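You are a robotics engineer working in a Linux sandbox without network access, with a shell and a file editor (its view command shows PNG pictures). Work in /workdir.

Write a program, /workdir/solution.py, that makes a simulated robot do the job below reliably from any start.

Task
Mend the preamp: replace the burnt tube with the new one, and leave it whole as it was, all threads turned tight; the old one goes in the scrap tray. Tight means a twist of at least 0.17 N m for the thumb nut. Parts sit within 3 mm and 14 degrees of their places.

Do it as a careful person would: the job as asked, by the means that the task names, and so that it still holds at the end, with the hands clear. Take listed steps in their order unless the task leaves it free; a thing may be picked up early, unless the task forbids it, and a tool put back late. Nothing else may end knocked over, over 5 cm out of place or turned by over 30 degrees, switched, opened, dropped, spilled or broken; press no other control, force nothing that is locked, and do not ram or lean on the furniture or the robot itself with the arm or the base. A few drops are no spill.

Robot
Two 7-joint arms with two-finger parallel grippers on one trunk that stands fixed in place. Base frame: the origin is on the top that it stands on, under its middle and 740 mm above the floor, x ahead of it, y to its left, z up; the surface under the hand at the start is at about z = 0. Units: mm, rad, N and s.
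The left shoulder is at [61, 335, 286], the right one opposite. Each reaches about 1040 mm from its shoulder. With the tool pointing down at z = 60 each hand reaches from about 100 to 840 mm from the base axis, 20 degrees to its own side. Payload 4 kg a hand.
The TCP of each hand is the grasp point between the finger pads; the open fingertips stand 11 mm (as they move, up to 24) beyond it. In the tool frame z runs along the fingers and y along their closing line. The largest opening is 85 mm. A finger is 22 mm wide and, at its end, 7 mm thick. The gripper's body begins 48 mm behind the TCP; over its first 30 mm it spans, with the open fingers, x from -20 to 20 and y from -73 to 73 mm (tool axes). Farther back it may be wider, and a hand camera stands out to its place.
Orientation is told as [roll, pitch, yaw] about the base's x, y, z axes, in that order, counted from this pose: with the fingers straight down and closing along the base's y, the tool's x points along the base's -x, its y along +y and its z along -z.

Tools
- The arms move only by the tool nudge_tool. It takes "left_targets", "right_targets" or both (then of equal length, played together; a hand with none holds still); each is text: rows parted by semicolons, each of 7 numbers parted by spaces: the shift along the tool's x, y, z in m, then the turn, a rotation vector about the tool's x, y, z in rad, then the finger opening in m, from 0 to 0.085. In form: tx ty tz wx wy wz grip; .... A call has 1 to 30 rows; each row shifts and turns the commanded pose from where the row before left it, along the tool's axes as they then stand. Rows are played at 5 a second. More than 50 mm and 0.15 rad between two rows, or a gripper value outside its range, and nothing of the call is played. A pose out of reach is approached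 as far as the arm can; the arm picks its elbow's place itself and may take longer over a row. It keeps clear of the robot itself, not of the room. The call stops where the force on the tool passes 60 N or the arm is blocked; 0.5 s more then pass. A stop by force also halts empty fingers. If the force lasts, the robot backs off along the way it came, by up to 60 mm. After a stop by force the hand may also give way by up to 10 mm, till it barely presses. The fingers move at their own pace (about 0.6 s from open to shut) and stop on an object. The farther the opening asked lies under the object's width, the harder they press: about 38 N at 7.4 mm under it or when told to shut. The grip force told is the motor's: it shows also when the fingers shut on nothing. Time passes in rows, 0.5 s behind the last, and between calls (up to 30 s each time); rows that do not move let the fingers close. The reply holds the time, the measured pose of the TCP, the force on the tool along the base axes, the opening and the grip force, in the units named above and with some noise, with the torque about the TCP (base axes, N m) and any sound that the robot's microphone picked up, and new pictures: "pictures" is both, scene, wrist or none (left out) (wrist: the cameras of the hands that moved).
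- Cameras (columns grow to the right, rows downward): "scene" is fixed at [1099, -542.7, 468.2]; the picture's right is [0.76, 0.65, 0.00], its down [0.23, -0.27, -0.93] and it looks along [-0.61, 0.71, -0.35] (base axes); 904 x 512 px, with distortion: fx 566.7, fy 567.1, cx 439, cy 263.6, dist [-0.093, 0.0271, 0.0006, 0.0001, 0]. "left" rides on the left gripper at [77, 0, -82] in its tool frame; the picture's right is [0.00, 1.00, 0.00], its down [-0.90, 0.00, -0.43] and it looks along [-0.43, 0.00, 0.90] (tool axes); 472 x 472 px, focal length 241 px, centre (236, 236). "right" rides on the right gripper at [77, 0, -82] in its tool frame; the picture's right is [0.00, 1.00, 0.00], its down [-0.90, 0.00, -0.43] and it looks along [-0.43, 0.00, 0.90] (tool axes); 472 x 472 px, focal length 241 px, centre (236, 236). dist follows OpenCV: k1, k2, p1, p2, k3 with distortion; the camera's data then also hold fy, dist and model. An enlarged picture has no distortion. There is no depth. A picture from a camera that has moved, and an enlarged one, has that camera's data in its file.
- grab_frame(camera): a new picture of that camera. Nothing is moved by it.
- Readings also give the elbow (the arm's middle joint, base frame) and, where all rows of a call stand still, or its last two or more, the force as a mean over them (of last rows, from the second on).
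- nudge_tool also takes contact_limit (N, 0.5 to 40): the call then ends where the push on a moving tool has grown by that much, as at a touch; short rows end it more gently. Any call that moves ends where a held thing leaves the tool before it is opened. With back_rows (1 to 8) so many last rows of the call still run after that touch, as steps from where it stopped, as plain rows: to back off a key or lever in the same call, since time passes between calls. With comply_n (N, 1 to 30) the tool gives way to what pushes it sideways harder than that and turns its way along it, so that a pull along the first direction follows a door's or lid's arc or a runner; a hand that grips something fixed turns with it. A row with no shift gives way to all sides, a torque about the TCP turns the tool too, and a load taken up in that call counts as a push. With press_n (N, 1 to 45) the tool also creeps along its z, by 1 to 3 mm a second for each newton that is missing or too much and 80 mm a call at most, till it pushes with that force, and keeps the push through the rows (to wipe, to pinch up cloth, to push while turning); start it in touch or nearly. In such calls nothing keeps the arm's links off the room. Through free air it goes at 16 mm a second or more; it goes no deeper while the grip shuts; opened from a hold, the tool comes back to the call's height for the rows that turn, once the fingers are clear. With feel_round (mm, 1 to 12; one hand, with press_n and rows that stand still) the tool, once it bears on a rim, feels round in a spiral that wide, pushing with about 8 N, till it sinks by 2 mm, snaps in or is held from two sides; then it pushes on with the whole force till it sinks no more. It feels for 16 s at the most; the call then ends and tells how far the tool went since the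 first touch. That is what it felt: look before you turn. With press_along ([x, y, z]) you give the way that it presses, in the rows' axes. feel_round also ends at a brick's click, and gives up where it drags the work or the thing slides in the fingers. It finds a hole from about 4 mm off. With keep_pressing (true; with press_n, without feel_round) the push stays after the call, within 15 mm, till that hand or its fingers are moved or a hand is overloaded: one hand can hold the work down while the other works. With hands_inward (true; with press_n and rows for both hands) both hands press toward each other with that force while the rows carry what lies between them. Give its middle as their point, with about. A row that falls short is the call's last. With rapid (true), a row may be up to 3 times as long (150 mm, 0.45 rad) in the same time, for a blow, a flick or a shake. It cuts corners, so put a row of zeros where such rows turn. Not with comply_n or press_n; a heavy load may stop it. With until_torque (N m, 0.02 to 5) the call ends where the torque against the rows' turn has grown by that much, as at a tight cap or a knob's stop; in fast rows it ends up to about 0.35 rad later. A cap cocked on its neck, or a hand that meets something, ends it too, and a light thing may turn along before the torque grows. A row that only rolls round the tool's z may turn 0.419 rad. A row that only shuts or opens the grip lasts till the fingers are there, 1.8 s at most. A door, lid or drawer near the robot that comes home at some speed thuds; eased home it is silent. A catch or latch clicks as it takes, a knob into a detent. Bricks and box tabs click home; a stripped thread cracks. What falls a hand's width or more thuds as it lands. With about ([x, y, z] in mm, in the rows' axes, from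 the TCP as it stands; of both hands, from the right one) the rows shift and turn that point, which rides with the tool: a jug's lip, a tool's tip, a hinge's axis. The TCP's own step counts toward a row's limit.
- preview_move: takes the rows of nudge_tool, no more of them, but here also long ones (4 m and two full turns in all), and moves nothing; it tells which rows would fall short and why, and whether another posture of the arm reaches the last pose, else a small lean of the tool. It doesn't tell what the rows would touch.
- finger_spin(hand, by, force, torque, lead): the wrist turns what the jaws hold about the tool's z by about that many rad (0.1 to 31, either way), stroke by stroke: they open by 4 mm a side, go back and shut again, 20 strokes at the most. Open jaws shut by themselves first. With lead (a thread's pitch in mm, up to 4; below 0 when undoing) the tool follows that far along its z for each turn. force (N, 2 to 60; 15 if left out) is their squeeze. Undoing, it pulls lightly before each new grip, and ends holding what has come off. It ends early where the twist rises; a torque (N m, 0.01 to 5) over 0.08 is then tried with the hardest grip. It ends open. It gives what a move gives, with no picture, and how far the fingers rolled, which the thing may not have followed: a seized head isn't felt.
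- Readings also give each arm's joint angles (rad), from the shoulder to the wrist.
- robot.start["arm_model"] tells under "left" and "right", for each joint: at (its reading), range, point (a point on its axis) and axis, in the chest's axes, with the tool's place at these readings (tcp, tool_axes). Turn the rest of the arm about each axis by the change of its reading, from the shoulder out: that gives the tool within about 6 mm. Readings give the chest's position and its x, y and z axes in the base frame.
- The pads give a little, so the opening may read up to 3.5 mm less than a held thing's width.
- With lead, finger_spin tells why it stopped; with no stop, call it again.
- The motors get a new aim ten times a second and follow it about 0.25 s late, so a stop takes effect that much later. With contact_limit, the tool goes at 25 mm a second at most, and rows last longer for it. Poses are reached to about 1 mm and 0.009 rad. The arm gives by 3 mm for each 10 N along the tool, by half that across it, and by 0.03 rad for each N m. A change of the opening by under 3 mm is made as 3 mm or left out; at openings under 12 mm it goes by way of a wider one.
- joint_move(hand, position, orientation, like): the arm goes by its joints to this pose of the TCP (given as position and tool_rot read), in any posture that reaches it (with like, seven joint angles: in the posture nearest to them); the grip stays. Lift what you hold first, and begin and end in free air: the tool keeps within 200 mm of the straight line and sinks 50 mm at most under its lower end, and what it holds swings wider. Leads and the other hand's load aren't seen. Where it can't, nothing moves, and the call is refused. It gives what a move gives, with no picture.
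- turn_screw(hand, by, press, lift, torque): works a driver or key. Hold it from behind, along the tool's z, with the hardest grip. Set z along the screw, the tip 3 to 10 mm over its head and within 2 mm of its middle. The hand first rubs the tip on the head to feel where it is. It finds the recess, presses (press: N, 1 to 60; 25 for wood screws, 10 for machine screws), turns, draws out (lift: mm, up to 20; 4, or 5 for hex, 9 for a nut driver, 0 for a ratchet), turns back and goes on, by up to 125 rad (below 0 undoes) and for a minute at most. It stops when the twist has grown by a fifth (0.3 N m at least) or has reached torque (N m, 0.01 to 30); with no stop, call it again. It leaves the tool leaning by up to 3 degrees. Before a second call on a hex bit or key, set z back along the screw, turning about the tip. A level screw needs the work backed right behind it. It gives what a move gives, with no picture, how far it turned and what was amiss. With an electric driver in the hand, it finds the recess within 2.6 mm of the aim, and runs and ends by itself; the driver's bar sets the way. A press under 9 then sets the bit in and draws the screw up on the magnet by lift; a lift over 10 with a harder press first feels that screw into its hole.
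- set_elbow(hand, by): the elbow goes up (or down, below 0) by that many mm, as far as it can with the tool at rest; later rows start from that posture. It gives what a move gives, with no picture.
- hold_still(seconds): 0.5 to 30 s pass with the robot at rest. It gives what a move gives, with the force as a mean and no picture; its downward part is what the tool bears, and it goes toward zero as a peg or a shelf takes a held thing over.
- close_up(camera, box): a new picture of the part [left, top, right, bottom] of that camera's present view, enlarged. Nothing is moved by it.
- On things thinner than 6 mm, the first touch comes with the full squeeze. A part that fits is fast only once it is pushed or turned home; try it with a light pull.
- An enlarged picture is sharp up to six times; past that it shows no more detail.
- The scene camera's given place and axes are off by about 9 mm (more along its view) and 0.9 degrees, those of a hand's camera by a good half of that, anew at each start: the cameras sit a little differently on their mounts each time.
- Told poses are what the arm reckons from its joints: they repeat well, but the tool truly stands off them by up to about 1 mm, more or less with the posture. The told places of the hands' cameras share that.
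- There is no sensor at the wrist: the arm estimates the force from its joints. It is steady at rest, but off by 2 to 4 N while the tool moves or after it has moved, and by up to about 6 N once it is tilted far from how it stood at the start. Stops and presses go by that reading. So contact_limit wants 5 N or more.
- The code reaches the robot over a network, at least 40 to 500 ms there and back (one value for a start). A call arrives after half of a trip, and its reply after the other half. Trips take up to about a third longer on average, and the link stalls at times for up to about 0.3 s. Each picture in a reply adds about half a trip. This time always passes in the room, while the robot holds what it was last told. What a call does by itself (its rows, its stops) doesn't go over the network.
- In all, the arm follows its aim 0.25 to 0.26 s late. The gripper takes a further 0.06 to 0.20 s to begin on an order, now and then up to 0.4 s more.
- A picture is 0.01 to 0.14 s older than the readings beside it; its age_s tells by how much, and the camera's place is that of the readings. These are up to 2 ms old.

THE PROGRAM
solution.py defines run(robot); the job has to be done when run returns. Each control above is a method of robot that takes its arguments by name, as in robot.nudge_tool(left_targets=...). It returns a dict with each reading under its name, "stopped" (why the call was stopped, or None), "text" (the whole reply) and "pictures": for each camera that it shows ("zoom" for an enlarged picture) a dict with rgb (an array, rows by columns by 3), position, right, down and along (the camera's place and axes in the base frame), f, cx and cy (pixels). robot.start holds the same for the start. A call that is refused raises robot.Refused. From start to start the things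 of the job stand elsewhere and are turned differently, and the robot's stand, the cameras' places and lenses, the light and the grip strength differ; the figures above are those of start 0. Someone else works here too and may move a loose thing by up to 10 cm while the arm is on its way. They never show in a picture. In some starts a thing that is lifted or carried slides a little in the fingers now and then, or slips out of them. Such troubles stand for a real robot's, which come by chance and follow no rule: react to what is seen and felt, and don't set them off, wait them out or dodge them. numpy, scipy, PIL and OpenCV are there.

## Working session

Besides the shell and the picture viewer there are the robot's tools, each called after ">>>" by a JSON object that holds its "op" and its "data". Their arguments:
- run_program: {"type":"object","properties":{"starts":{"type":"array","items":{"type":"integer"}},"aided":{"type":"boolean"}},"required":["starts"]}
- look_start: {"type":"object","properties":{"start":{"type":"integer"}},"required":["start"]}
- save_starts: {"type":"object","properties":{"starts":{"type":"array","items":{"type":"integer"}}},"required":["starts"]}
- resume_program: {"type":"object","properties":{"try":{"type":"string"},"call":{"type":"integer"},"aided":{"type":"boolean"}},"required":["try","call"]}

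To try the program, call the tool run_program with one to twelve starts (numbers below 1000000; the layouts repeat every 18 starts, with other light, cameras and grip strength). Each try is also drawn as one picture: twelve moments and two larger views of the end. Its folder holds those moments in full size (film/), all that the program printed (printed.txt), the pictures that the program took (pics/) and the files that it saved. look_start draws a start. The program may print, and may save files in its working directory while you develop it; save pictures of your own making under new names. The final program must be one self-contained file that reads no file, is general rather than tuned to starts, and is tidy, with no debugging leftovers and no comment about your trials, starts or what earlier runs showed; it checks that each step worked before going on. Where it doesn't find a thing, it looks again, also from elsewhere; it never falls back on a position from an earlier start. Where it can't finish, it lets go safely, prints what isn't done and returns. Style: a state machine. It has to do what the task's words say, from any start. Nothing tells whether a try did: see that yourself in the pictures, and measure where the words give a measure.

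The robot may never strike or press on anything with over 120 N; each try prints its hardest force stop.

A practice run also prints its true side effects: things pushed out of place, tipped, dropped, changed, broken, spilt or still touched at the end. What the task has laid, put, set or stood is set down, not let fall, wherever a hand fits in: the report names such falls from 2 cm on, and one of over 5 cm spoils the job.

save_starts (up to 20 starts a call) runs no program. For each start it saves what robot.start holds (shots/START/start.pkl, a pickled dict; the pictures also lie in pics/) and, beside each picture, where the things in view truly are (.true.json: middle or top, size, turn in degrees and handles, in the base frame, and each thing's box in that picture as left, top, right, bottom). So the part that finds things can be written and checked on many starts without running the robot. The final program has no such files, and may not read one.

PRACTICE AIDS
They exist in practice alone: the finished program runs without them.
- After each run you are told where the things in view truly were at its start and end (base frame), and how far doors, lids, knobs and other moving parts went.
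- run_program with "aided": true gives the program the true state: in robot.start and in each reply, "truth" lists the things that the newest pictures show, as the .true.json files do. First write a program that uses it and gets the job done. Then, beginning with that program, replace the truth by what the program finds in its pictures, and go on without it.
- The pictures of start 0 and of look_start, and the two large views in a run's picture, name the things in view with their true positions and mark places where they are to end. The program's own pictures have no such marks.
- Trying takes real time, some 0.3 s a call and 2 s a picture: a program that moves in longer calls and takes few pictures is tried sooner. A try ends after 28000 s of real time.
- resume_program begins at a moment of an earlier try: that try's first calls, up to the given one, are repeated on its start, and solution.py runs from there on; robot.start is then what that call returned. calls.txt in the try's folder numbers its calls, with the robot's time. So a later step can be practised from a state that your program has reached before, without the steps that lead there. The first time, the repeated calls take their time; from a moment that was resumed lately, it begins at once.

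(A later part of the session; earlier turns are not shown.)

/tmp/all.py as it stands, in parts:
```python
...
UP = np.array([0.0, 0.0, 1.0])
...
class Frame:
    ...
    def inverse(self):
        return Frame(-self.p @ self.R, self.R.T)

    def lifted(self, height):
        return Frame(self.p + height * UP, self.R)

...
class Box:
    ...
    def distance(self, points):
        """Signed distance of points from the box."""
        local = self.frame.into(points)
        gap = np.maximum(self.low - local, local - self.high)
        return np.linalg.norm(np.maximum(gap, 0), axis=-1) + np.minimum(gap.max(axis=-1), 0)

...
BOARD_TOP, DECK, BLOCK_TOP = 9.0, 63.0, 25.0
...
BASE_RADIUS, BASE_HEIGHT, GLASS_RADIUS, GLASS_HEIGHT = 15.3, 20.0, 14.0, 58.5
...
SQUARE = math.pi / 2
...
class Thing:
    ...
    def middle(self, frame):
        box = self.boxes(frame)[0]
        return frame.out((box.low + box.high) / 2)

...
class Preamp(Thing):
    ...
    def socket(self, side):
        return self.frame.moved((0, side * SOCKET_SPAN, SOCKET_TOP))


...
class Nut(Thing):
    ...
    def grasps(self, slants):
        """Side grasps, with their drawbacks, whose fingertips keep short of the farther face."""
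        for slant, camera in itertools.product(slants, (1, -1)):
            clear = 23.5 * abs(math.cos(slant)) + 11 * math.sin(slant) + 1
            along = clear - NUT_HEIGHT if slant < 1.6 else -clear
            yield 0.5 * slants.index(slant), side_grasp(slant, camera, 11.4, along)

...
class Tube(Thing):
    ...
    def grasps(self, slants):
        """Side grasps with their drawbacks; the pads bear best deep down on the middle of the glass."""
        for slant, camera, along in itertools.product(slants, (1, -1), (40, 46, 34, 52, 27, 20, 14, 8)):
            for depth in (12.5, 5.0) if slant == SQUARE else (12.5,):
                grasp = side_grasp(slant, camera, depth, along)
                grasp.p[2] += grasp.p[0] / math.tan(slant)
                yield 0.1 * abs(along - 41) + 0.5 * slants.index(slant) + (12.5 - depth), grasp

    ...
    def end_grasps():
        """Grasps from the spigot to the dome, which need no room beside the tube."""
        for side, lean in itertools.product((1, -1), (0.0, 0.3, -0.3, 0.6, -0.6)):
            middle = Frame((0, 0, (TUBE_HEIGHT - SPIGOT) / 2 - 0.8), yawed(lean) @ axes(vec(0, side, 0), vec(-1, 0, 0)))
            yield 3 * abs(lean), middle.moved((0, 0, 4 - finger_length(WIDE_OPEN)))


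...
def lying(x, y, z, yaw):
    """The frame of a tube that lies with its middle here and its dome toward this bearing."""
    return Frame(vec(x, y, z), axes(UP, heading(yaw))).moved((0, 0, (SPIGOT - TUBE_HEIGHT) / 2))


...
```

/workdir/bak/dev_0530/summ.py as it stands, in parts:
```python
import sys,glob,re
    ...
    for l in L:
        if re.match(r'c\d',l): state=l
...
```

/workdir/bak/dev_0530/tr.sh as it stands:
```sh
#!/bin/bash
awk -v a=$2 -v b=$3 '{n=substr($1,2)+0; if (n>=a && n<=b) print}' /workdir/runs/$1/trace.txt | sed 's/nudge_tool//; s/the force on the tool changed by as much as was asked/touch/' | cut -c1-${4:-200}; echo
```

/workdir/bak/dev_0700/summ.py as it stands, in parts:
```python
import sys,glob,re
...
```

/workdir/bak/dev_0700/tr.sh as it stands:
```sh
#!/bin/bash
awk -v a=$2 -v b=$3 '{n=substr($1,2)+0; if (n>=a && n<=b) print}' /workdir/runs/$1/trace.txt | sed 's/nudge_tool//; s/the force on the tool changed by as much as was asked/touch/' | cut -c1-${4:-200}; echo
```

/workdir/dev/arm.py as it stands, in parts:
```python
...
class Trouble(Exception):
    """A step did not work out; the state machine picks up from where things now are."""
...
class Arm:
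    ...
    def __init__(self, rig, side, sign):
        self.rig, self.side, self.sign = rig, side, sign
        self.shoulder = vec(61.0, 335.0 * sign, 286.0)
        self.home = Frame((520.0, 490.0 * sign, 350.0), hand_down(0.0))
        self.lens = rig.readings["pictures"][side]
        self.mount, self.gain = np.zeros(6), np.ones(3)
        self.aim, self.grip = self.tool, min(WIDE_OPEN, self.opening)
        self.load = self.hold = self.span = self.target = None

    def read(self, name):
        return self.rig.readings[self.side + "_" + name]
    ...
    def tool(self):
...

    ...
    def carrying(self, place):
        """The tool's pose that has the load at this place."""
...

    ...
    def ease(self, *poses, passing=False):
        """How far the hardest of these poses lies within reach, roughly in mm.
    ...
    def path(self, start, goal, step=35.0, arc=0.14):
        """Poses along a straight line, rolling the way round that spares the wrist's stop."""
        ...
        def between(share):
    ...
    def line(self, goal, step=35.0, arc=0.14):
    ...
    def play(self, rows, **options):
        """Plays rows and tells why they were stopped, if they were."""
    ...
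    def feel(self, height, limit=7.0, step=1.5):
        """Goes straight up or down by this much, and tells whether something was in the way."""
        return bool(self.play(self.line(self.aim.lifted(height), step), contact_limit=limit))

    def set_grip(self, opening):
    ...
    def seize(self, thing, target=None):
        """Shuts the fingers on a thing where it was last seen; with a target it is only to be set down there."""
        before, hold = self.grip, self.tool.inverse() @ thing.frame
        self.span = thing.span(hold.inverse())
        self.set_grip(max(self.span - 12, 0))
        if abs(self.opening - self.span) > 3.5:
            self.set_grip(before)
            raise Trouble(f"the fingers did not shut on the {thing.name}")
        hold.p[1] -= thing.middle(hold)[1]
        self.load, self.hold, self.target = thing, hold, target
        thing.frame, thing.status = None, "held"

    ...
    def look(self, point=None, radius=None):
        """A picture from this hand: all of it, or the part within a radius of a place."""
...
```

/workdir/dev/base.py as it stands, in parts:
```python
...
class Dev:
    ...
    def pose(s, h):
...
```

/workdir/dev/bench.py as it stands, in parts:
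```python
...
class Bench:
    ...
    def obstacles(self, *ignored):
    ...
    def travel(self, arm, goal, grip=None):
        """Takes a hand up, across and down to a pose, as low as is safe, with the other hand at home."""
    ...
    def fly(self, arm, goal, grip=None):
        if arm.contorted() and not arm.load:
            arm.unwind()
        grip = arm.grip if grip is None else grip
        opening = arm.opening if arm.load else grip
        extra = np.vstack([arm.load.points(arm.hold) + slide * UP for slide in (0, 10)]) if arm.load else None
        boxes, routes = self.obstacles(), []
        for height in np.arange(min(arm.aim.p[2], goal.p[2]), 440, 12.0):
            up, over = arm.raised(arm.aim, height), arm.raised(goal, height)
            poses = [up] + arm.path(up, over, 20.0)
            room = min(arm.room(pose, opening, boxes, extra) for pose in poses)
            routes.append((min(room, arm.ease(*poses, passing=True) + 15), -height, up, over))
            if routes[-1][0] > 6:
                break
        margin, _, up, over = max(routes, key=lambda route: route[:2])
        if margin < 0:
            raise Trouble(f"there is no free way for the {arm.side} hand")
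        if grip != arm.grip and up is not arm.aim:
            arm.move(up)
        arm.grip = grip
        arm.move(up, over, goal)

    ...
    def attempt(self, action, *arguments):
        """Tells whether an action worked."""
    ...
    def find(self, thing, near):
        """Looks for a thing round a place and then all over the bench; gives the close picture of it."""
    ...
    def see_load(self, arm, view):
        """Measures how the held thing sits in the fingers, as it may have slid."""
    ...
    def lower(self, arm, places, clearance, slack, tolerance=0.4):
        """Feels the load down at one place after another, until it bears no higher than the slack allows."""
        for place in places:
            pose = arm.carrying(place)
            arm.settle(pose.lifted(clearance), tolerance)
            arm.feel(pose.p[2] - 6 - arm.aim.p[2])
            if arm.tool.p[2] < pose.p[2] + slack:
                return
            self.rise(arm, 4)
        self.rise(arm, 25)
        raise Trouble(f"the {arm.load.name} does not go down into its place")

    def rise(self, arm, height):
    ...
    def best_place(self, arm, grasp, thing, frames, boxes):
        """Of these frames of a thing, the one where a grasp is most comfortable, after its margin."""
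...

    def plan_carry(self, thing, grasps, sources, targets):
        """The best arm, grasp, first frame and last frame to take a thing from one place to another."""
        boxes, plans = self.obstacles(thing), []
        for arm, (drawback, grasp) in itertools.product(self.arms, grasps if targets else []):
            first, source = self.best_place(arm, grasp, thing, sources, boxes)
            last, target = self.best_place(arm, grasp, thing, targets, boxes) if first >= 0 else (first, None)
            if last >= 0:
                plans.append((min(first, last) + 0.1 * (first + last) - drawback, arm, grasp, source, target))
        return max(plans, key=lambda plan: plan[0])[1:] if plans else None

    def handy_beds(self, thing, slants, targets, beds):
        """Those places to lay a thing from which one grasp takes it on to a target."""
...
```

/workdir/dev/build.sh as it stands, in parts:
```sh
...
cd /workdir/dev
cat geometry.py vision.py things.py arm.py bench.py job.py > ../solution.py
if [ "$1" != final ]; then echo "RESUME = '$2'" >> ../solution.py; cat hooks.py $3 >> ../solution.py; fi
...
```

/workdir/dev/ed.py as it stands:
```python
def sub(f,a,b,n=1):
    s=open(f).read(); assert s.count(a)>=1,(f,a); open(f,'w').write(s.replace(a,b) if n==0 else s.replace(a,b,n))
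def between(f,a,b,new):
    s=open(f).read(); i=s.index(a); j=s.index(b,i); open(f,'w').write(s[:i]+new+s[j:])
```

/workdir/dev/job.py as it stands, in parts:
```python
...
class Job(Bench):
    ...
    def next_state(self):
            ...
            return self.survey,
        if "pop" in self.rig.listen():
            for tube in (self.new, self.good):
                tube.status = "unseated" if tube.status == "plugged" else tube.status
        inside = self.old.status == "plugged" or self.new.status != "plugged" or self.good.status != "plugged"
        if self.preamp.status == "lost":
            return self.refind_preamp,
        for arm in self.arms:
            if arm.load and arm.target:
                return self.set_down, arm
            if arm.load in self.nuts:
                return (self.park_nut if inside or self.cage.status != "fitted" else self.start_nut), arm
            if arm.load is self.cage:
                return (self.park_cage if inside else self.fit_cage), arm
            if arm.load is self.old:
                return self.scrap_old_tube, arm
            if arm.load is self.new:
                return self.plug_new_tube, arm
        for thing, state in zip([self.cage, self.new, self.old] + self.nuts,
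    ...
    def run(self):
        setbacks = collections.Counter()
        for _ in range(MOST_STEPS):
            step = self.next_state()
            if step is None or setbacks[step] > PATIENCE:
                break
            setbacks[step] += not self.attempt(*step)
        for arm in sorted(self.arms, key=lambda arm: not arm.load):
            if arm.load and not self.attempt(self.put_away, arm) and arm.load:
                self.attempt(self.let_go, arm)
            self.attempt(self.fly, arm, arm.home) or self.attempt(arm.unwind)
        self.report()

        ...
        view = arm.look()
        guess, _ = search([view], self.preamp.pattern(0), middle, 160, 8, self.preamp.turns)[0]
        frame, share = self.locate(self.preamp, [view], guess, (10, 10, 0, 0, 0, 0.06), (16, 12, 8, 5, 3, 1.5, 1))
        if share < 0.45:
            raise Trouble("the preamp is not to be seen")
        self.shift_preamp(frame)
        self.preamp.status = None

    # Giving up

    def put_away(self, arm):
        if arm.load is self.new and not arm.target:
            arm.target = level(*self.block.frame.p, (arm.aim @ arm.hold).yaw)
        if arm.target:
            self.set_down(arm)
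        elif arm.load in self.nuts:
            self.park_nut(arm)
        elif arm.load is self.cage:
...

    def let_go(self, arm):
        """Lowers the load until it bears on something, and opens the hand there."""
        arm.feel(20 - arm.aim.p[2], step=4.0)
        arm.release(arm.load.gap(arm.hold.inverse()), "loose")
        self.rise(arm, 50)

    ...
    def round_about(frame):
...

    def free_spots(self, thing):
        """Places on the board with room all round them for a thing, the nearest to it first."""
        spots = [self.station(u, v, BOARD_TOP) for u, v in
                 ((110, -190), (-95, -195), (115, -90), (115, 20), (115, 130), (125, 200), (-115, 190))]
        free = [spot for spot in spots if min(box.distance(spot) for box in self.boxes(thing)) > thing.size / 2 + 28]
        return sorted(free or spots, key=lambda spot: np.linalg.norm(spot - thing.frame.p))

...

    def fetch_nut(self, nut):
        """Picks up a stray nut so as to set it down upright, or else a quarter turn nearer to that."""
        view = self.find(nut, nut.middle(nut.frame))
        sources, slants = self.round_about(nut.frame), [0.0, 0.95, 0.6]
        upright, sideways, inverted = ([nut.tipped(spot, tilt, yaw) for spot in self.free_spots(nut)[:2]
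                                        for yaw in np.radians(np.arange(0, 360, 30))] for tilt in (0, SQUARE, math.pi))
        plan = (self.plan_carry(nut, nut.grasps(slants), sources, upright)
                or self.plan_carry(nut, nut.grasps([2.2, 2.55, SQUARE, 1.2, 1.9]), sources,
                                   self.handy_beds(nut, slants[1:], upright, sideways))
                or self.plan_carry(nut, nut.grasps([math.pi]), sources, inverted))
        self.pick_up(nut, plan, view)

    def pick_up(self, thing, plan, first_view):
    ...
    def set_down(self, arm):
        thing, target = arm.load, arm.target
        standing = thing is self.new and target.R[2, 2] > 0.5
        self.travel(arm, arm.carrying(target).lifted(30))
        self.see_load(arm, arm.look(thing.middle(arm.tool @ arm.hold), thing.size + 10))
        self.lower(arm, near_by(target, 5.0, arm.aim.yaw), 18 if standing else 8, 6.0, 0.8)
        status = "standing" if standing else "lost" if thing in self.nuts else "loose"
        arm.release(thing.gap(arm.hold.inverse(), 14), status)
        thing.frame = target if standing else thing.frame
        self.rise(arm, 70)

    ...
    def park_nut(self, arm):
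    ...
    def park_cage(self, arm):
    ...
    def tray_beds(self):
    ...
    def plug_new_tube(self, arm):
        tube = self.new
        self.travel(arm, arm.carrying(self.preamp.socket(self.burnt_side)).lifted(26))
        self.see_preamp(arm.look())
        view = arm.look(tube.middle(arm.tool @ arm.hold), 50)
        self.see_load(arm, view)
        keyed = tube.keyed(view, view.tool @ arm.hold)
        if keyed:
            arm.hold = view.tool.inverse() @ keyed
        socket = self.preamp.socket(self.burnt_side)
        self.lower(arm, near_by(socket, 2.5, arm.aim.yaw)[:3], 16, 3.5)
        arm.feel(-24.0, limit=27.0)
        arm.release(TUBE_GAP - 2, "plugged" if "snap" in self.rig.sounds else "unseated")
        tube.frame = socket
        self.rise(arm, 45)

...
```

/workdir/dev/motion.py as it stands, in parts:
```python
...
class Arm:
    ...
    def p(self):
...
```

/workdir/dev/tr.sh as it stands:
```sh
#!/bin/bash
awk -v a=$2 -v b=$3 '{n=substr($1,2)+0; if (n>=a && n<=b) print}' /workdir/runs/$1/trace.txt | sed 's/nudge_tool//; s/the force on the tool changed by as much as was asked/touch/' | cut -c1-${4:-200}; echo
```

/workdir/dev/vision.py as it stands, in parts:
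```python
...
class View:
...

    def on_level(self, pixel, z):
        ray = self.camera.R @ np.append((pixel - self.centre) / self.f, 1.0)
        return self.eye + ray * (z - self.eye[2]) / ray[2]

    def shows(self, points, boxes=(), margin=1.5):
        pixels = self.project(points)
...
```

View /workdir/runs/059_start143/film.png

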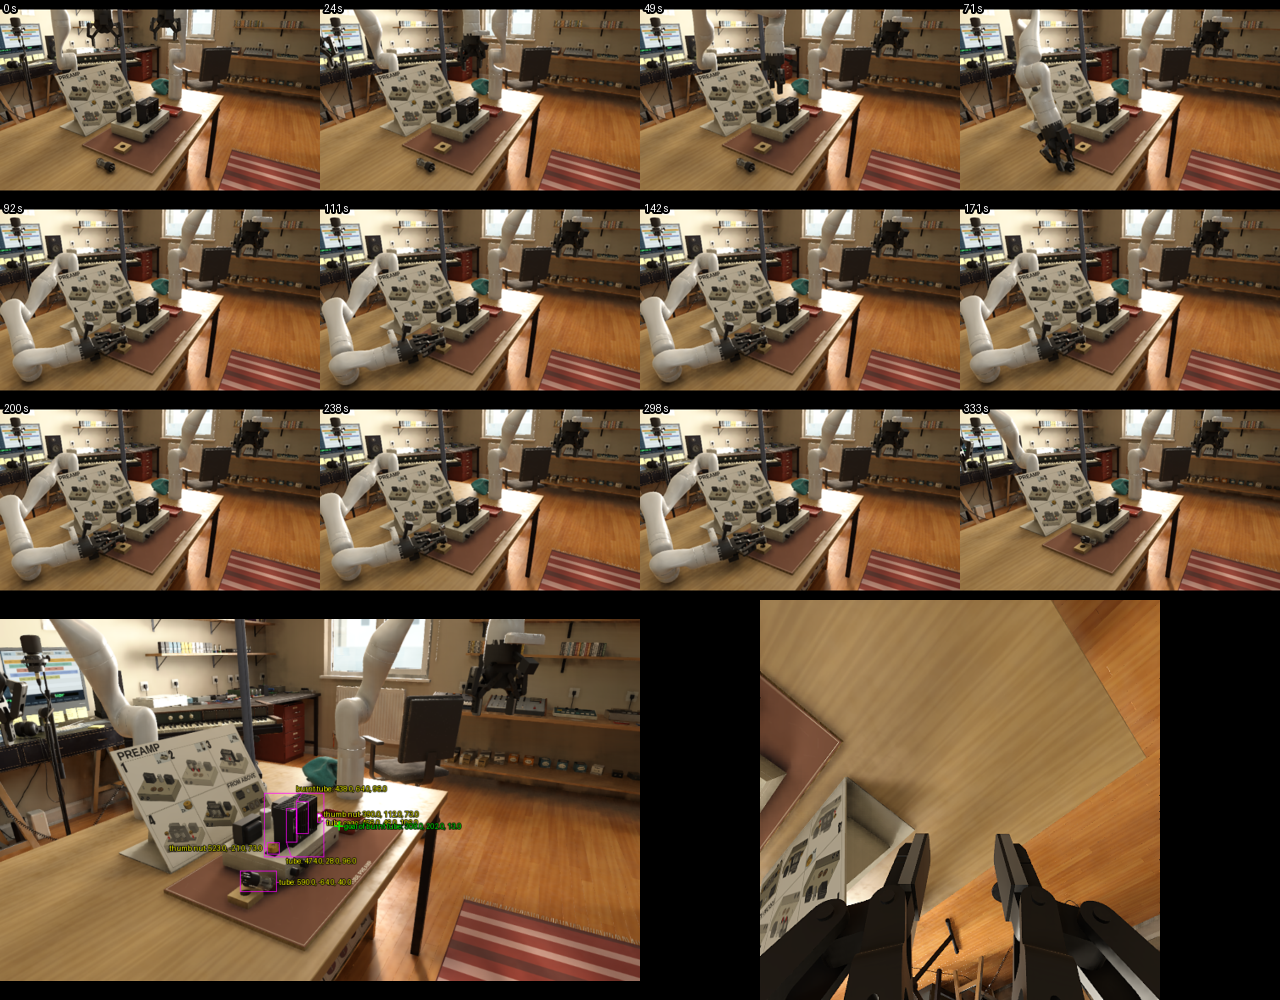

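```bash
cd /workdir/runs; grep -h SLID */log.txt | cut -c1-110 | sort | uniq | awk '{$1="";$2="";print}' | sort | head -70; grep -l blocked */log.txt; cd /workdir/dev; ./tr.sh 059_start143 28 40 200; python3 summ.py 059 0.55
```

```text
  see_load:burnt_tube 0.51 [ 8.5 -0. -2.2] [-0. -0.2 -0.1] SLID
  see_load:burnt_tube 0.55 [ 6. -0.2 -5.2] [ 0. -0.8 -0.3] SLID
  see_load:burnt_tube 0.56 [ 6.8 -0.1 -4.4] [-0. 1.6 -0.1] SLID
  see_load:burnt_tube 0.64 [ 4.2 -0. 1.7] [ 0.1 -0.1 0.1] SLID
  see_load:burnt_tube 0.71 [ 5.9 -0. -0.7] [0.2 0.2 0.2] SLID
  see_load:burnt_tube 0.71 [5.2 0.3 0.1] [-0.2 -0. 0.1] SLID
  see_load:burnt_tube 0.74 [-4.8 -0.3 1.1] [0.2 0.9 0.1] SLID
  see_load:burnt_tube 0.76 [ 6.7 -0.2 -0. ] [ 0.2 2.9 -0.1] SLID
  see_load:burnt_tube 0.77 [ 8.2 0.1 -0.6] [0.1 2. 0.3] SLID
  see_load:burnt_tube 0.79 [ 5.9 -0.2 -0.8] [0.3 0.3 0.3] SLID
  see_load:burnt_tube 0.82 [ 3.4 0.5 -2.5] [-0.3 -0.1 0.2] SLID
  see_load:burnt_tube 0.93 [ 3.1 0. -2.6] [0. 0.2 0.1] SLID
  see_load:burnt_tube 0.96 [-14.7 -0.1 7.7] [ 0. -0. 0.] SLID
  see_load:cage 0.55 [-0.1 0.1 14.9] [-0.1 0.4 0.2] SLID
  see_load:cage 0.59 [ 1.2 0.1 -3.9] [-0.1 0.4 0.4] SLID
  see_load:cage 0.82 [ 0.3 -0.6 20.5] [ 0.4 0.3 -0.5] SLID
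  see_load:cage 0.92 [ 0.2 -0. 6.6] [0.1 0.2 0. ] SLID
  see_load:cage 0.92 [-0.2 -0. 19.3] [-0.1 -0.3 -0.1] SLID
  see_load:cage 0.96 [-0.1 -0. 4.3] [ 0.1 -0.2 0.1] SLID
  see_load:cage 1.00 [-0. -0.1 5. ] [ 0. -0.2 -0.4] SLID
  see_load:cage 1.00 [-0.1 -0. 4.5] [-0.1 -0.2 0. ] SLID
  see_load:new_tube 0.41 [-14.6 -0.2 12.8] [ 0.5 6. -0.2] SLID
  see_load:new_tube 0.69 [-14.7 -0. 0.2] [ 0. -0.9 0. ] SLID
  see_load:new_tube 0.71 [ 0.9 0.5 19.2] [-0.4 -0.5 0. ] SLID
  see_load:new_tube 0.72 [-4. 0.5 -0.2] [-0.6 -7.6 -0. ] SLID
  see_load:new_tube 0.73 [-3. -0.5 11.3] [ 0.2 -12.9 -0.5] SLID
  see_load:new_tube 0.76 [ 8.2 0.4 -3.8] [-0.4 16.9 0.1] SLID
  see_load:new_tube 0.77 [-4.4 -0.5 7.5] [ 0.3 -7.8 -0.5] SLID
  see_load:new_tube 0.78 [ 4.6 -0.9 -0.3] [1.1 9.3 0. ] SLID
  see_load:new_tube 0.86 [ 2.6 -0.3 7.7] [ 0.1 -17.7 -0.6] SLID
  see_load:new_tube 0.86 [ 5.6 -0.2 -0.9] [ 0.1 11.7 0. ] SLID
  see_load:new_tube 0.86 [7.3 0.4 5.3] [-0.4 13.4 0.1] SLID
  see_load:new_tube 0.91 [-5.8 0. -2.7] [-0. -1.6 -0.1] SLID
  see_load:right_thumb_nut 1.00 [-5.1 -0.3 7.4] [ 0. -0.5 0. ] SLID
059_start143/log.txt
c28 t66.1  right 2 {} p [ 686.1 -162.5   67. ] yaw -2.42 tilt 0.36 off [ 0.8 -0.   0.7] 0.004 F [-3.4 -0.1 -0.2] Mz -0.32 o 37.3 g 0.1 j [ 0.23  0.85  0.09  1.44 -0.46  0.59 -2.24] | 
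c29 t67.2  right 2 {} p [ 685.  -163.2   67. ] yaw -2.42 tilt 0.36 off [ 0.4 -0.7  0.7] 0.004 F [-1.   0.4 -0.5] Mz -0.19 o 37.3 g 0.1 j [ 0.22  0.85  0.09  1.45 -0.46  0.59 -2.24] | 
c30 t68.4  right 2 {} p [ 685.1 -162.1   67. ] yaw -2.42 tilt 0.36 off [ 0.2 -0.4  0.7] 0.004 F [-0.3  0.  -0.3] Mz -0.14 o 37.3 g 0.1 j [ 0.23  0.85  0.09  1.44 -0.46  0.59 -2.24] | 
c31 t71.0  right 10 {'contact_limit': 9.0} p [ 685.4 -162.6   27. ] yaw -2.42 tilt 0.35 off [ 0.5 -0.9  0.7] 0.006 F [-2.6 -1.2 -0.5] Mz -0.09 o 37.3 g 0.0 j [ 0.21  0.92  0.07  1.46 -0.48  0.51 -2.2 
c32 t72.4  right 2 {} p [ 685.4 -162.8   26.9] yaw -2.42 tilt 0.36 off [ 0.5 -1.1  0.6] 0.004 F [-3.2 -1.3 -0.1] Mz -0.11 o 30.4 g 40.6 j [ 0.21  0.92  0.06  1.46 -0.48  0.51 -2.2 ] | 
c33 t73.7  right 3 {} p [ 685.3 -161.6   43.7] yaw -2.42 tilt 0.35 off [0.5 0.2 1.4] 0.006 F [ 0.3  1.3 -0.2] Mz -0.24 o 30.4 g 39.6 j [ 0.22  0.89  0.08  1.45 -0.48  0.55 -2.22] | 
c34 t80.5  right 30 {} p [ 608.4 -106.8   84.8] yaw 1.41 tilt 1.27 off [ 3.7 -2.3 -0.8] 0.139 F [ 0.3 -1.2 -0.8] Mz 0.15 o 30.4 g 40.0 j [-0.53  1.73 -1.45  1.05  0.34  1.24  1.54] | 
c35 t81.8  right 3 {} p [ 605.3 -104.5   86.1] yaw 1.83 tilt 1.30 off [ 0.6 -0.   0.5] 0.004 F [ 0.3 -0.5 -0.6] Mz 0.05 o 30.4 g 40.0 j [-0.53  1.76 -1.49  1.03  0.35  1.28  1.67] | 
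c37 t86.1  right 4 {} p [ 606.6 -110.    67.3] yaw -1.18 tilt 1.62 off [ 0.3 -0.3  0.6] 0.002 F [-0.5 -0.2 -2.1] Mz -0.07 o 30.4 g 39.7 j [-0.48  1.97 -1.58  0.82  0.23  1.47  1.83] | 
c38 t89.3  right 16 {'contact_limit': 7.0} p [ 609.7 -111.    63.2] yaw -1.83 tilt 1.60 off [ 3.4 -1.3 20.5] 0.030 F [ 1.6 -1.2 -1. ] Mz 0.10 o 30.4 g 39.6 j [-0.46  1.96 -1.58  0.78  0.23  1.49  1.86
c39 t90.4  right 2 {} p [ 608.9 -110.9   66.5] yaw -1.74 tilt 1.61 off [-0.8  0.1 -0.7] 0.004 F [ 0.8 -0.9 -2.5] Mz 0.01 o 30.4 g 39.6 j [-0.46  1.96 -1.58  0.79  0.23  1.49  1.86] | 
c40 t91.5  right 2 {} p [ 604.7 -104.8   68.1] yaw -1.19 tilt 1.62 off [-0.2  0.1  1.4] 0.004 F [-0.2 -2.6 -0.5] Mz -0.20 o 30.4 g 40.1 j [-0.48  1.97 -1.57  0.84  0.22  1.45  1.84] | 

== 059_start132
  [c169 t468 scrap_old_tube right] fit036 v029 scrap_old_tube:scrap_tray 0.34 [-1.39 -5.17  0.02]
  [c169 t468 scrap_old_tube right] fit038 v032 see_load:burnt_tube 0.64 [ 4.2 -0.   1.7] [ 0.1 -0.1  0.1] SLID
   end c340 t987 [( ALL
== 059_start133
   end c298 t966 [( ALL
== 059_start134
   end c315 t947 [( ALL
== 059_start135
   end c307 t1047 [ ALL
== 059_start136
  [c145 t465 park_cage left] fit033 v026 see_load:cage 0.92 [ 0.2 -0.   6.6] [0.1 0.2 0. ] SLID
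  [c206 t606 take_cage] fit048 v041 see_load:cage 0.92 [-0.2 -0.  19.3] [-0.1 -0.3 -0.1] SLID
   end c337 t1075 [ ALL
== 059_start137
   end c328 t1040 [ ALL
== 059_start138
   end c289 t930 [( ALL
== 059_start139
  [c145 t432 scrap_old_tube left] fit036 v031 recognise:burnt_tube 0.19 [-0.3 -5.1 -1.2] [-3.1 -0.4 -0. ]
   end c312 t946 [( ALL
== 059_start140
  [c156 t447 park_cage left] fit037 v030 see_load:cage 0.55 [-0.1  0.1 14.9] [-0.1  0.4  0.2] SLID
  [c162 t459 pull_old_tube] fit039 v032 pull_old_tube:burnt_tube 0.52 [ 1.45 -1.35 -0.1 ]
  [c177 t489 scrap_old_tube right] fit040 v033 scrap_old_tube:scrap_tray 0.51 [ 4.18 -0.64  1.39]
  [c177 t489 scrap_old_tube right] fit042 v036 see_load:burnt_tube 0.51 [ 8.5 -0.  -2.2] [-0.  -0.2 -0.1] SLID
  [c227 t597 take_cage] fit051 v044 take_cage:cage 0.51 [ 0.79 -1.29  1.24]
  [c227 t597 take_cage] fit052 v045 see_load:cage 0.59 [ 1.2  0.1 -3.9] [-0.1  0.4  0.4] SLID
   end c348 t1036 [ ALL
== 059_start141
   end c299 t1029 [ ALL
== 059_start142
   end c322 t1006 [ ALL
== 059_start143
  [c33 t74 set_down right] fit008 v010 see_load:new_tube 0.86 [ 2.6 -0.3  7.7] [  0.1 -17.7  -0.6] SLID
  [c33 t74 set_down right] c38 right [ 609.7 -111.    63.2] [ 1.6 -1.2 -1. ] 30.4  stopped in row 13 (right hand): the arm was blocked (forearm on something outside)
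  [c33 t74 set_down right] c41 right [ 606.5 -105.4   68.3] [ 1.  -2.6 -1.3] 30.4  stopped in row 10 (right hand): the arm was blocked (forearm on something outside)
  [c33 t74 set_down right] c45 right [ 610.6 -114.4   63. ] [-0.1  0.4 -0.4] 30.4  stopped in row 13 (right hand): the arm was blocked (forearm on something outside)
  [c33 t74 set_down right] c48 right [ 604.9 -110.2   69. ] [ 1.1 -2.2 -2.5] 30.4  stopped in row 11 (right hand): the arm was blocked (forearm on something outside)
  [c33 t74 set_down right] c51 right [ 614.  -111.5   66.7] [-0.3 -3.2 -0.2] 30.4  stopped in row 11 (right hand): the arm was blocked
  [c33 t74 set_down right] c54 right [ 604.8 -114.4   67.2] [-0.7 -1.1  1. ] 30.4  stopped in row 8 (right hand): the arm was blocked (forearm on something outside)
  [c33 t74 set_down right] c57 right [ 613.6 -106.5   65.7] [ 1.1 -1.9 -2.7] 30.4  stopped in row 13 (right hand): the arm was blocked (forearm on something outside)
  [c33 t74 set_down right] !! c59 the new tube does not go down into its place
  [c59 t124 set_down right] c63 right [ 609.3 -110.1   66.2] [ 0.6 -1.5  0.9] 30.4  stopped in row 12 (right hand): the arm was blocked (forearm on something outside)
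  [c59 t124 set_down right] c67 right [ 610.9 -114.6   63.6] [ 2.4 -0.7 -0.2] 30.4  stopped in row 12 (right hand): the arm was blocked (forearm on something outside)
  [c59 t124 set_down right] c70 right [ 607.  -104.8   66.4] [ 0.5  0.5 -0.9] 30.4  stopped in row 12 (right hand): the arm was blocked (forearm on something outside)
  [c59 t124 set_down right] c73 right [ 615.  -111.9   68.7] [-0.9 -1.2 -3.3] 30.4  stopped in row 10 (right hand): the arm was blocked (forearm on something outside)
  [c59 t124 set_down right] c76 right [ 604.6 -110.    66.2] [ 0.3 -0.8 -1.6] 30.4  stopped in row 11 (right hand): the arm was blocked (forearm on something outside)
  [c59 t124 set_down right] c81 right [ 611.5 -105.9   66.2] [ 0.  -1.6 -1.3] 30.4  stopped in row 8 (right hand): the arm was blocked (forearm on something outside)
  [c59 t124 set_down right] c84 right [ 606.7 -114.8   69.8] [1.3 1.2 0.4] 30.4  stopped in row 6 (right hand): the arm was blocked (forearm on something outside)
  [c59 t124 set_down right] !! c86 the new tube does not go down into its place
  [c86 t166 set_down right] !! c90 the right hand did not get to its pose: it fell short
  [c90 t171 set_down right] c95 right [ 608.4 -109.7   65.8] [-0.1 -1.4  1.2] 30.4  stopped in row 10 (right hand): the arm was blocked (forearm on something outside)
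  [c90 t171 set_down right] c98 right [ 611.4 -114.1   66.5] [-0.5 -1.2 -1. ] 30.4  stopped in row 11 (right hand): the arm was blocked (forearm on something outside)
  [c90 t171 set_down right] c102 right [ 605.4 -106.5   65.5] [ 0.5 -2.4  0. ] 30.4  stopped in row 10 (right hand): the arm was blocked (forearm on something outside)
  [c90 t171 set_down right] c105 right [ 615.9 -109.4   64.7] [ 2.   1.6 -0.3] 30.4  stopped in row 13 (right hand): the arm was blocked (forearm on something outside)
  [c90 t171 set_down right] c109 right [ 603.8 -112.3   72.5] [ 1.9  0.8 -0.8] 30.4  stopped in row 2 (right hand): the arm was blocked (forearm on something outside)
  [c90 t171 set_down right] c112 right [ 604.6 -111.4   71.2] [ 1.3 -0.5 -2. ] 30.4  stopped in row 12 (right hand): the arm was blocked (forearm on something outside)
  [c90 t171 set_down right] c115 right [ 611.3 -106.    66.4] [ 2.6 -0.2 -1.7] 30.4  stopped in row 10 (right hand): the arm was blocked (forearm on something outside)
  [c90 t171 set_down right] c119 right [ 607.3 -115.3   67.1] [ 0.2 -1.   2.1] 30.4  stopped in row 10 (right hand): the arm was blocked
  [c90 t171 set_down right] !! c121 the new tube does not go down into its place
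  [c121 t218 set_down right] c125 right [ 609.1 -110.4   65.3] [-0.4 -1.9  0.1] 30.4  stopped in row 14 (right hand): the arm was blocked (forearm on something outside)
  [c121 t218 set_down right] c129 right [ 613.1 -114.9   65.2] [-1.  -0.6 -0.5] 30.4  stopped in row 11 (right hand): the arm was blocked
  [c121 t218 set_down right] c132 right [ 605.6 -106.5   65.8] [ 2.4 -1.2  0.1] 30.4  stopped in row 11 (right hand): the arm was blocked (forearm on something outside)
  [c121 t218 set_down right] c137 right [ 614.8 -109.6   65. ] [ 0.6 -0.2  0.1] 30.4  stopped in row 10 (right hand): the arm was blocked (forearm on something outside)
  [c121 t218 set_down right] c140 right [ 603.8 -111.4   67.6] [ 1.5  0.4 -1.4] 30.4  stopped in row 11 (right hand): the arm was blocked (forearm on something outside)
  [c121 t218 set_down right] c147 right [ 611.7 -105.9   67.1] [ 0.3 -0.2 -0.2] 30.4  stopped in row 9 (right hand): the arm was blocked (forearm on something outside)
  [c121 t218 set_down right] c153 right [ 608.2 -114.8   66.9] [ 1.6 -1.2 -0.8] 30.4  stopped in row 10 (right hand): the arm was blocked (forearm on something outside)
  [c121 t218 set_down right] !! c155 the new tube does not go down into its place
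  [c155 t269 set_down right] c159 right [ 610.1 -111.1   68.7] [ 2.1  0.7 -0.7] 30.4  stopped in row 9 (right hand): the arm was blocked (forearm on something outside)
  [c155 t269 set_down right] c164 right [ 611.9 -114.7   64.3] [ 1.5 -1.6 -0.6] 30.4  stopped in row 13 (right hand): the arm was blocked (forearm on something outside)
  [c155 t269 set_down right] c168 right [ 607.1 -107.    69. ] [-0.6  0.1  0. ] 30.4  stopped in row 11 (right hand): the arm was blocked (forearm on something outside)
  [c155 t269 set_down right] c173 right [ 613.7 -109.6   68.2] [-0.6 -1.4  0.4] 30.4  stopped in row 8 (right hand): the arm was blocked (forearm on something outside)
  [c155 t269 set_down right] c177 right [ 605.4 -111.1   64.4] [0.5 0.1 0.2] 30.4  stopped in row 14 (right hand): the arm was blocked (forearm on something outside)
  [c155 t269 set_down right] c181 right [ 609.8 -105.3   66.5] [ 1.7  0.6 -1.5] 30.4  stopped in row 10 (right hand): the arm was blocked
  [c155 t269 set_down right] c185 right [ 607.  -116.5   66.9] [-0.1 -0.5 -1.3] 30.4  stopped in row 8 (right hand): the arm was blocked (forearm on something outside)
  [c155 t269 set_down right] !! c188 the new tube does not go down into its place
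  [c155 t269 set_down right] c189 right [ 610.6 -118.2   65.3] [ 0.2 -3.1 -1.7] 30.4  stopped in row 13 (right hand): the arm was blocked (forearm on something outside)
   end c194 t332 [( 'cage', 'fitted'), ('new tube', 'loose'), ('good tube', 'plugged'), ('burnt tube', 'plugged'), ('right thumb nut', 'tight'), ('left thumb nut', 'tight')]
```

```bash
cd /workdir/runs; for f in */log.txt; do awk -v f=${f%/log.txt} '/^c[0-9]/{s=$3} /SLID/{print f, s, $0}' $f; done | grep -v cage | cut -c1-150; cd /workdir/dev; cat sheet.py | head -20
```

```text
028_start1 scrap_old_tube    fit037 v033 see_load:burnt_tube 0.74 [-4.8 -0.3  1.1] [0.2 0.9 0.1] SLID
028_start2 set_down_new_tube    fit014 v021 see_load:new_tube 0.91 [-5.8  0.  -2.7] [-0.  -1.6 -0.1] SLID
028_start3 plug_new_tube    fit042 v039 see_load:new_tube 0.76 [ 8.2  0.4 -3.8] [-0.4 16.9  0.1] SLID
028_start3 plug_new_tube    fit044 v041 see_load:new_tube 0.69 [-14.7  -0.    0.2] [ 0.  -0.9  0. ] SLID
028_start7 plug_new_tube    fit038 v038 see_load:new_tube 0.72 [-4.   0.5 -0.2] [-0.6 -7.6 -0. ] SLID
028_start7 plug_new_tube    fit043 v043 see_load:new_tube 0.78 [ 4.6 -0.9 -0.3] [1.1 9.3 0. ] SLID
028_start9 plug_new_tube    fit045 v040 see_load:new_tube 0.86 [ 5.6 -0.2 -0.9] [ 0.1 11.7  0. ] SLID
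029_start2 scrap_old_tube    fit037 v037 see_load:burnt_tube 0.79 [ 5.9 -0.2 -0.8] [0.3 0.3 0.3] SLID
030_start14 set_down_new_tube    fit008 v010 see_load:new_tube 0.73 [-3.  -0.5 11.3] [  0.2 -12.9  -0.5] SLID
030_start14 scrap_old_tube    fit038 v033 see_load:burnt_tube 0.55 [ 6.  -0.2 -5.2] [ 0.  -0.8 -0.3] SLID
030_start36 start_nut    fit054 v045 see_load:right_thumb_nut 1.00 [-5.1 -0.3  7.4] [ 0.  -0.5  0. ] SLID
030_start48 scrap_old_tube    fit033 v027 see_load:burnt_tube 0.93 [ 3.1  0.  -2.6] [0.  0.2 0.1] SLID
031_start57 scrap_old_tube    fit036 v031 see_load:burnt_tube 0.71 [ 5.9 -0.  -0.7] [0.2 0.2 0.2] SLID
031_start60 scrap_old_tube    fit037 v033 see_load:burnt_tube 0.56 [ 6.8 -0.1 -4.4] [-0.   1.6 -0.1] SLID
040_start75 set_down    fit008 v010 see_load:new_tube 0.86 [7.3 0.4 5.3] [-0.4 13.4  0.1] SLID
040_start75 scrap_old_tube    fit036 v031 see_load:burnt_tube 0.77 [ 8.2  0.1 -0.6] [0.1 2.  0.3] SLID
048_start66 scrap_old_tube    fit004 v004 see_load:burnt_tube 0.96 [-14.7  -0.1   7.7] [ 0. -0.  0.] SLID
050_start69 plug_new_tube    fit011 v007 see_load:new_tube 0.71 [ 0.9  0.5 19.2] [-0.4 -0.5  0. ] SLID
055_start72 set_down    fit004 v004 see_load:new_tube 0.41 [-14.6  -0.2  12.8] [ 0.5  6.  -0.2] SLID
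058_start122 set_down    fit008 v013 see_load:new_tube 0.77 [-4.4 -0.5  7.5] [ 0.3 -7.8 -0.5] SLID
058_start127 scrap_old_tube    fit036 v031 see_load:burnt_tube 0.71 [5.2 0.3 0.1] [-0.2 -0.   0.1] SLID
058_start128 scrap_old_tube    fit040 v035 see_load:burnt_tube 0.76 [ 6.7 -0.2 -0. ] [ 0.2  2.9 -0.1] SLID
058_start130 scrap_old_tube    fit038 v032 see_load:burnt_tube 0.82 [ 3.4  0.5 -2.5] [-0.3 -0.1  0.2] SLID
059_start132 scrap_old_tube    fit038 v032 see_load:burnt_tube 0.64 [ 4.2 -0.   1.7] [ 0.1 -0.1  0.1] SLID
059_start140 scrap_old_tube    fit042 v036 see_load:burnt_tube 0.51 [ 8.5 -0.  -2.2] [-0.  -0.2 -0.1] SLID
059_start143 set_down    fit008 v010 see_load:new_tube 0.86 [ 2.6 -0.3  7.7] [  0.1 -17.7  -0.6] SLID
import sys
from PIL import Image, ImageDraw
out, cols = sys.argv[1], int(sys.argv[2]); fs = sys.argv[3:]
import os
sc = float(os.environ.get('SC', 1))
ims = [Image.open(f).convert('RGB') for f in fs]
ims = [i.resize((int(i.width*sc), int(i.height*sc)), Image.LANCZOS) for i in ims]
w = max(i.width for i in ims); h = max(i.height for i in ims)
W = Image.new('RGB', (w*cols, h*((len(ims)+cols-1)//cols)))
for k,(i,f) in enumerate(zip(ims,fs)):
    W.paste(i, (w*(k%cols), h*(k//cols)))
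    ImageDraw.Draw(W).text((w*(k%cols)+3, h*(k//cols)+3), '/'.join(f.split('/')[-2:])[-34:], fill=(0,255,0))
W.save(out)
```

```bash
cd /workdir/runs; SC=0.9 python3 ../dev/sheet.py /tmp/a.png 3 059_start140/f042* 030_start14/f038* 031_start60/f037* 059_start132/f038* 059_start140/f037* 059_start140/f040*
```

```text
(no output)
```

View /tmp/a.png

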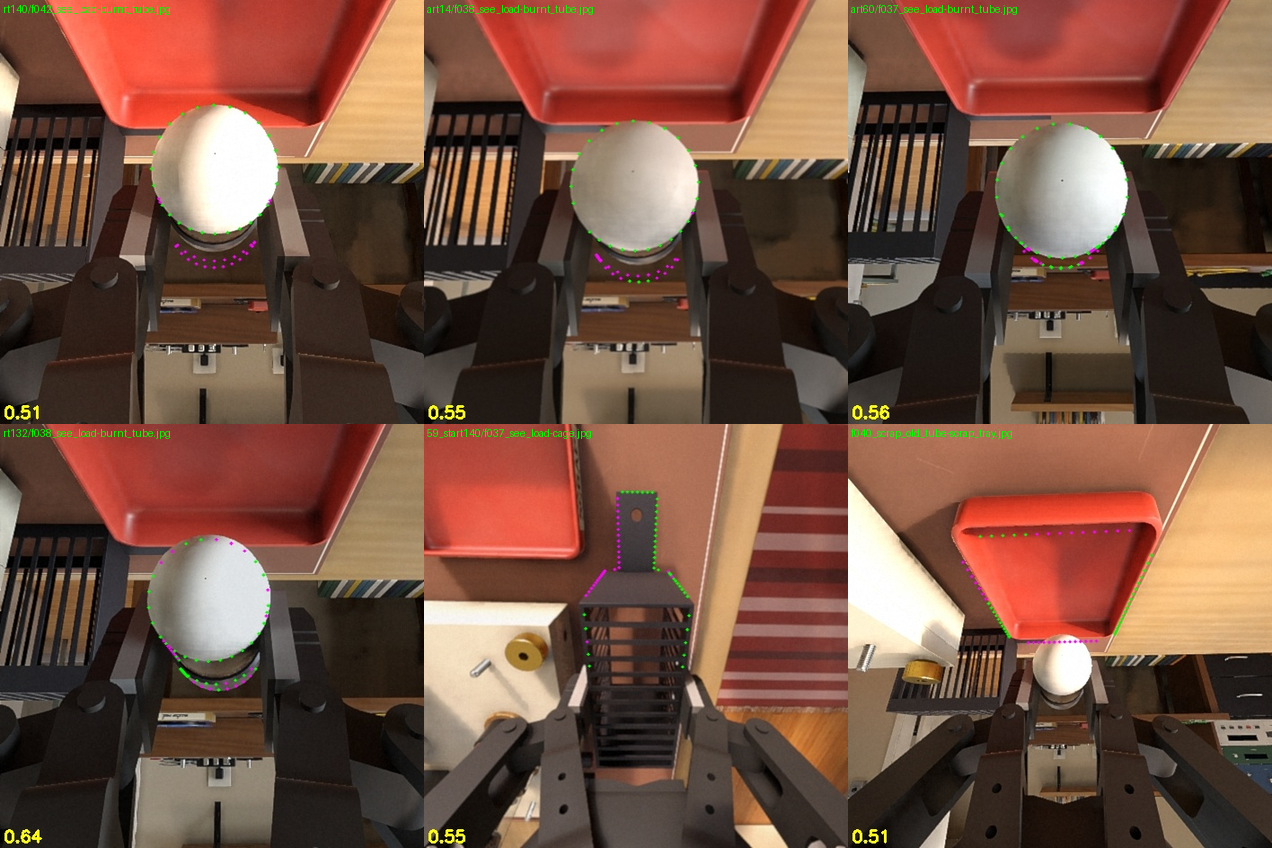

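```bash
cd /workdir/dev; grep -h '!!' ../runs/05[89]_*/log.txt | grep -v 'does not go down' | sed 's/c[0-9]* //' | sort | uniq -c | sort -rn | head; grep -c 'does not go down' ../runs/0[345]*/log.txt | grep -v ':0'; cat t22.py
cat > /tmp/e.py <<'E'
import sys; sys.path.insert(0,'/workdir/dev')
from ed import *
sub('vision.py','''    def on_level(self, pixel, z):
        ray = self.camera.R @ np.append((pixel - self.centre) / self.f, 1.0)
        return self.eye + ray * (z - self.eye[2]) / ray[2]

''','')
sub('arm.py','''        self.load = self.hold = self.span = self.target = None
''','''        self.load = self.hold = self.span = self.target = None
        self.regrasp = False
''')
sub('arm.py','''        """Goes straight up or down by this much, and tells whether something was in the way."""
        return bool(self.play(self.line(self.aim.lifted(height), step), contact_limit=limit))
''','''        """Goes straight up or down by this much, and tells what stopped it, if anything did."""
        return self.play(self.line(self.aim.lifted(height), step), contact_limit=limit) or ""
''')
sub('arm.py','''        self.load, self.hold, self.target = thing, hold, target
''','''        self.load, self.hold, self.target, self.regrasp = thing, hold, target, False
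''')
sub('bench.py','''            routes.append((min(room, arm.ease(*poses, passing=True) + 15), -height, up, over))
            if routes[-1][0] > 6:
''','''            routes.append((min(room, arm.ease(*poses, passing=True) + 15), -height, up, over))
            if routes[-1][0] > (16 if arm.load else 6):
''')
sub('bench.py','''            arm.feel(pose.p[2] - 6 - arm.aim.p[2])
            if arm.tool.p[2] < pose.p[2] + slack:
                return
            self.rise(arm, 4)
''','''            stopped = arm.feel(pose.p[2] - 6 - arm.aim.p[2])
            if arm.tool.p[2] < pose.p[2] + slack:
                return
            if "blocked" in stopped:
                break
            self.rise(arm, 4)
''')
sub('bench.py','''    def plan_carry(self''','''    def room_for(self, arm, frames):
        """The best of these frames for the load as it now sits in the fingers; None if the arm fits at none."""
        boxes, raised = self.obstacles(), [frame.lifted(4) for frame in frames]
        margin, frame = self.best_place(arm, arm.hold.inverse(), arm.load, raised, boxes) if frames else (-1, None)
        return frame.lifted(-4) if margin >= 0 else None

    def plan_carry(self''')
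sub('job.py','''            if arm.load and arm.target:
                return self.set_down, arm
''','''            if arm.load and arm.regrasp:
                return self.put_away, arm
            if arm.load and arm.target:
                return self.set_down, arm
''')
sub('job.py','''            setbacks[step] += not self.attempt(*step)
''','''            if not self.attempt(*step):
                setbacks[step] += 1
                for arm in self.arms:
                    arm.regrasp = True
''')
between('job.py','''    # Giving up
''','''    def let_go''','''    # Getting rid of a load

    def put_away(self, arm):
        """Sets the load down on a safe place, from where it can be taken anew."""
        thing = arm.load
        if thing in (self.new, self.old):
            holder = self.round_about(self.block.frame) if thing is self.new else []
            arm.target = self.room_for(arm, self.tube_beds(thing, arm.aim.p)) or self.room_for(arm, holder)
        if arm.target:
            self.set_down(arm)
        elif thing in self.nuts:
            self.park_nut(arm)
        elif thing is self.cage:
            self.park_cage(arm)
        else:
            raise Trouble(f"there is no place to put the {thing.name}")

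''')
between('job.py','''    def free_spots(self, thing):''','''    def fetch_nut''','''    def free_spots(self, thing, near):
        """Places on the board with room all round them for a thing, the nearest to a point first."""
        spots = [self.station(u, v, BOARD_TOP) for u, v in
                 ((110, -190), (-95, -195), (115, -90), (115, 20), (115, 130), (125, 200), (-115, 190))]
        free = [spot for spot in spots if min(box.distance(spot) for box in self.boxes(thing)) > thing.size / 2 + 28]
        return sorted(free or spots, key=lambda spot: np.linalg.norm(spot - near))

    def tube_goals(self, tube):
        return self.round_about(self.block.frame) if tube is self.new else self.tray_beds()

    def tube_beds(self, tube, near):
        """Ways for a tube to lie on the board so that one grasp takes it on to the holder or the tray."""
        beds = [lying(*(spot + BASE_RADIUS * UP), self.station.yaw + k * SQUARE)
                for spot in self.free_spots(tube, near) for k in range(4)]
        return self.handy_beds(tube, [1.3, 1.05], self.tube_goals(tube), beds)

    def fetch_tube(self, tube):
        """Picks up a lying tube for the holder or the tray, or failing that to lay it more handily."""
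        view = self.find(tube, tube.middle(tube.frame) if tube.frame else self.block.frame.p)
        flat = [SQUARE, 1.3, 1.85, 1.05]
        slants = [1.3, 1.05, SQUARE] if tube is self.new else flat
        plan = self.plan_carry(tube, tube.grasps(slants), [tube.frame], self.tube_goals(tube))
        if plan is None:
            beds = self.tube_beds(tube, tube.frame.p)
            plan = (self.plan_carry(tube, tube.grasps(flat), [tube.frame], beds)
                    or self.plan_carry(tube, tube.end_grasps(), [tube.frame], beds))
        elif tube is self.old:
            plan = (*plan[:3], None)
        self.pick_up(tube, plan, view)

''')
sub('job.py','''for spot in self.free_spots(nut)[:2]
''','''for spot in self.free_spots(nut, nut.frame.p)[:2]
''')
sub('job.py','''        self.travel(arm, arm.carrying(target).lifted(30))
        self.see_load(arm, arm.look(thing.middle(arm.tool @ arm.hold), thing.size + 10))
''','''        self.travel(arm, arm.carrying(target).lifted(36))
        self.see_load(arm, arm.look(thing.middle(arm.tool @ arm.hold), thing.size + 10))
        if standing and not self.room_for(arm, [target]):
            raise Trouble(f"the {thing.name} has slid in the fingers so far that the arm has no room")
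''')
sub('job.py','''arm.carrying(self.preamp.socket(self.burnt_side)).lifted(26))''','''arm.carrying(self.preamp.socket(self.burnt_side)).lifted(34))''')
E
python3 /tmp/e.py && ./build.sh dev && echo ok
```

```text
      1    !! the right hand did not get to its pose: it fell short
      1    !! the cage is no longer where it was seen
../runs/050_start69/log.txt:1
../runs/059_start143/log.txt:5
exec(open('/workdir/dev/lab.py').read())
rng=np.random.default_rng(int(sys.argv[1])); C=collections.Counter()
v,b=vload('040_start74',9); b.__class__=Job
for k in range(110):
    S=[level(555,rng.choice([-40,10,60,110]),0,0),level(505,rng.choice([-40,10,60]),0,0),level(456,46,0,math.pi/4)][k%3]
    b.station=S; b.mount_on(S); b.block.frame=S.moved((5,-200,25)); b.tray.frame=S.moved((5,215,13),(0,0,math.pi/2)); t=b.new
    while True:
        if k%2: u,w=rng.uniform(-130,130),rng.uniform(-420,-140)
        else: u,w=rng.uniform(-80,80),rng.uniform(-280,-135)
        t.frame=t.resting(S.moved((u,w,0),(0,0,rng.uniform(0,6.28))),b.floor)
        P=np.vstack([t.frame.out(circle(r,z,16)) for r,z in ((6,-12),(15,0),(15,10),(15,20),(14,30),(14,40),(14,50),(14,58),(8,69))])
        if all(box.distance(P).min()>0 for box in b.boxes(t)): break
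    slants, holder = [1.3, 1.05, 1.57], b.round_about(b.block.frame)
    beds = [lying(*(spot + BASE_RADIUS * UP), S.yaw + q * math.pi / 2) for spot in b.free_spots(t) for q in range(4)]
    H=None
    r='direct' if b.plan_carry(t,t.grasps([1.3,1.05,SQUARE]),[t.frame],holder) else 'relay' if b.plan_carry(t,t.grasps([SQUARE,1.3,1.85,1.05]),[t.frame],H:=b.handy_beds(t,slants[:2],holder,beds)) else 'ends' if b.plan_carry(t,t.end_grasps(),[t.frame],H) else 'none'
    C[r]+=1
    if r in('none','ends'): print(r,S.p[:2],round(S.yaw,1),round(u),round(w),round(math.degrees(wrap(bearing(t.frame.R[:,2])-S.yaw))),'gap',[round(box.distance(P).min()) for box in (b.preamp.boxes(S)[0],b.block.boxes(b.block.frame)[0])])
print(C)
ok
```

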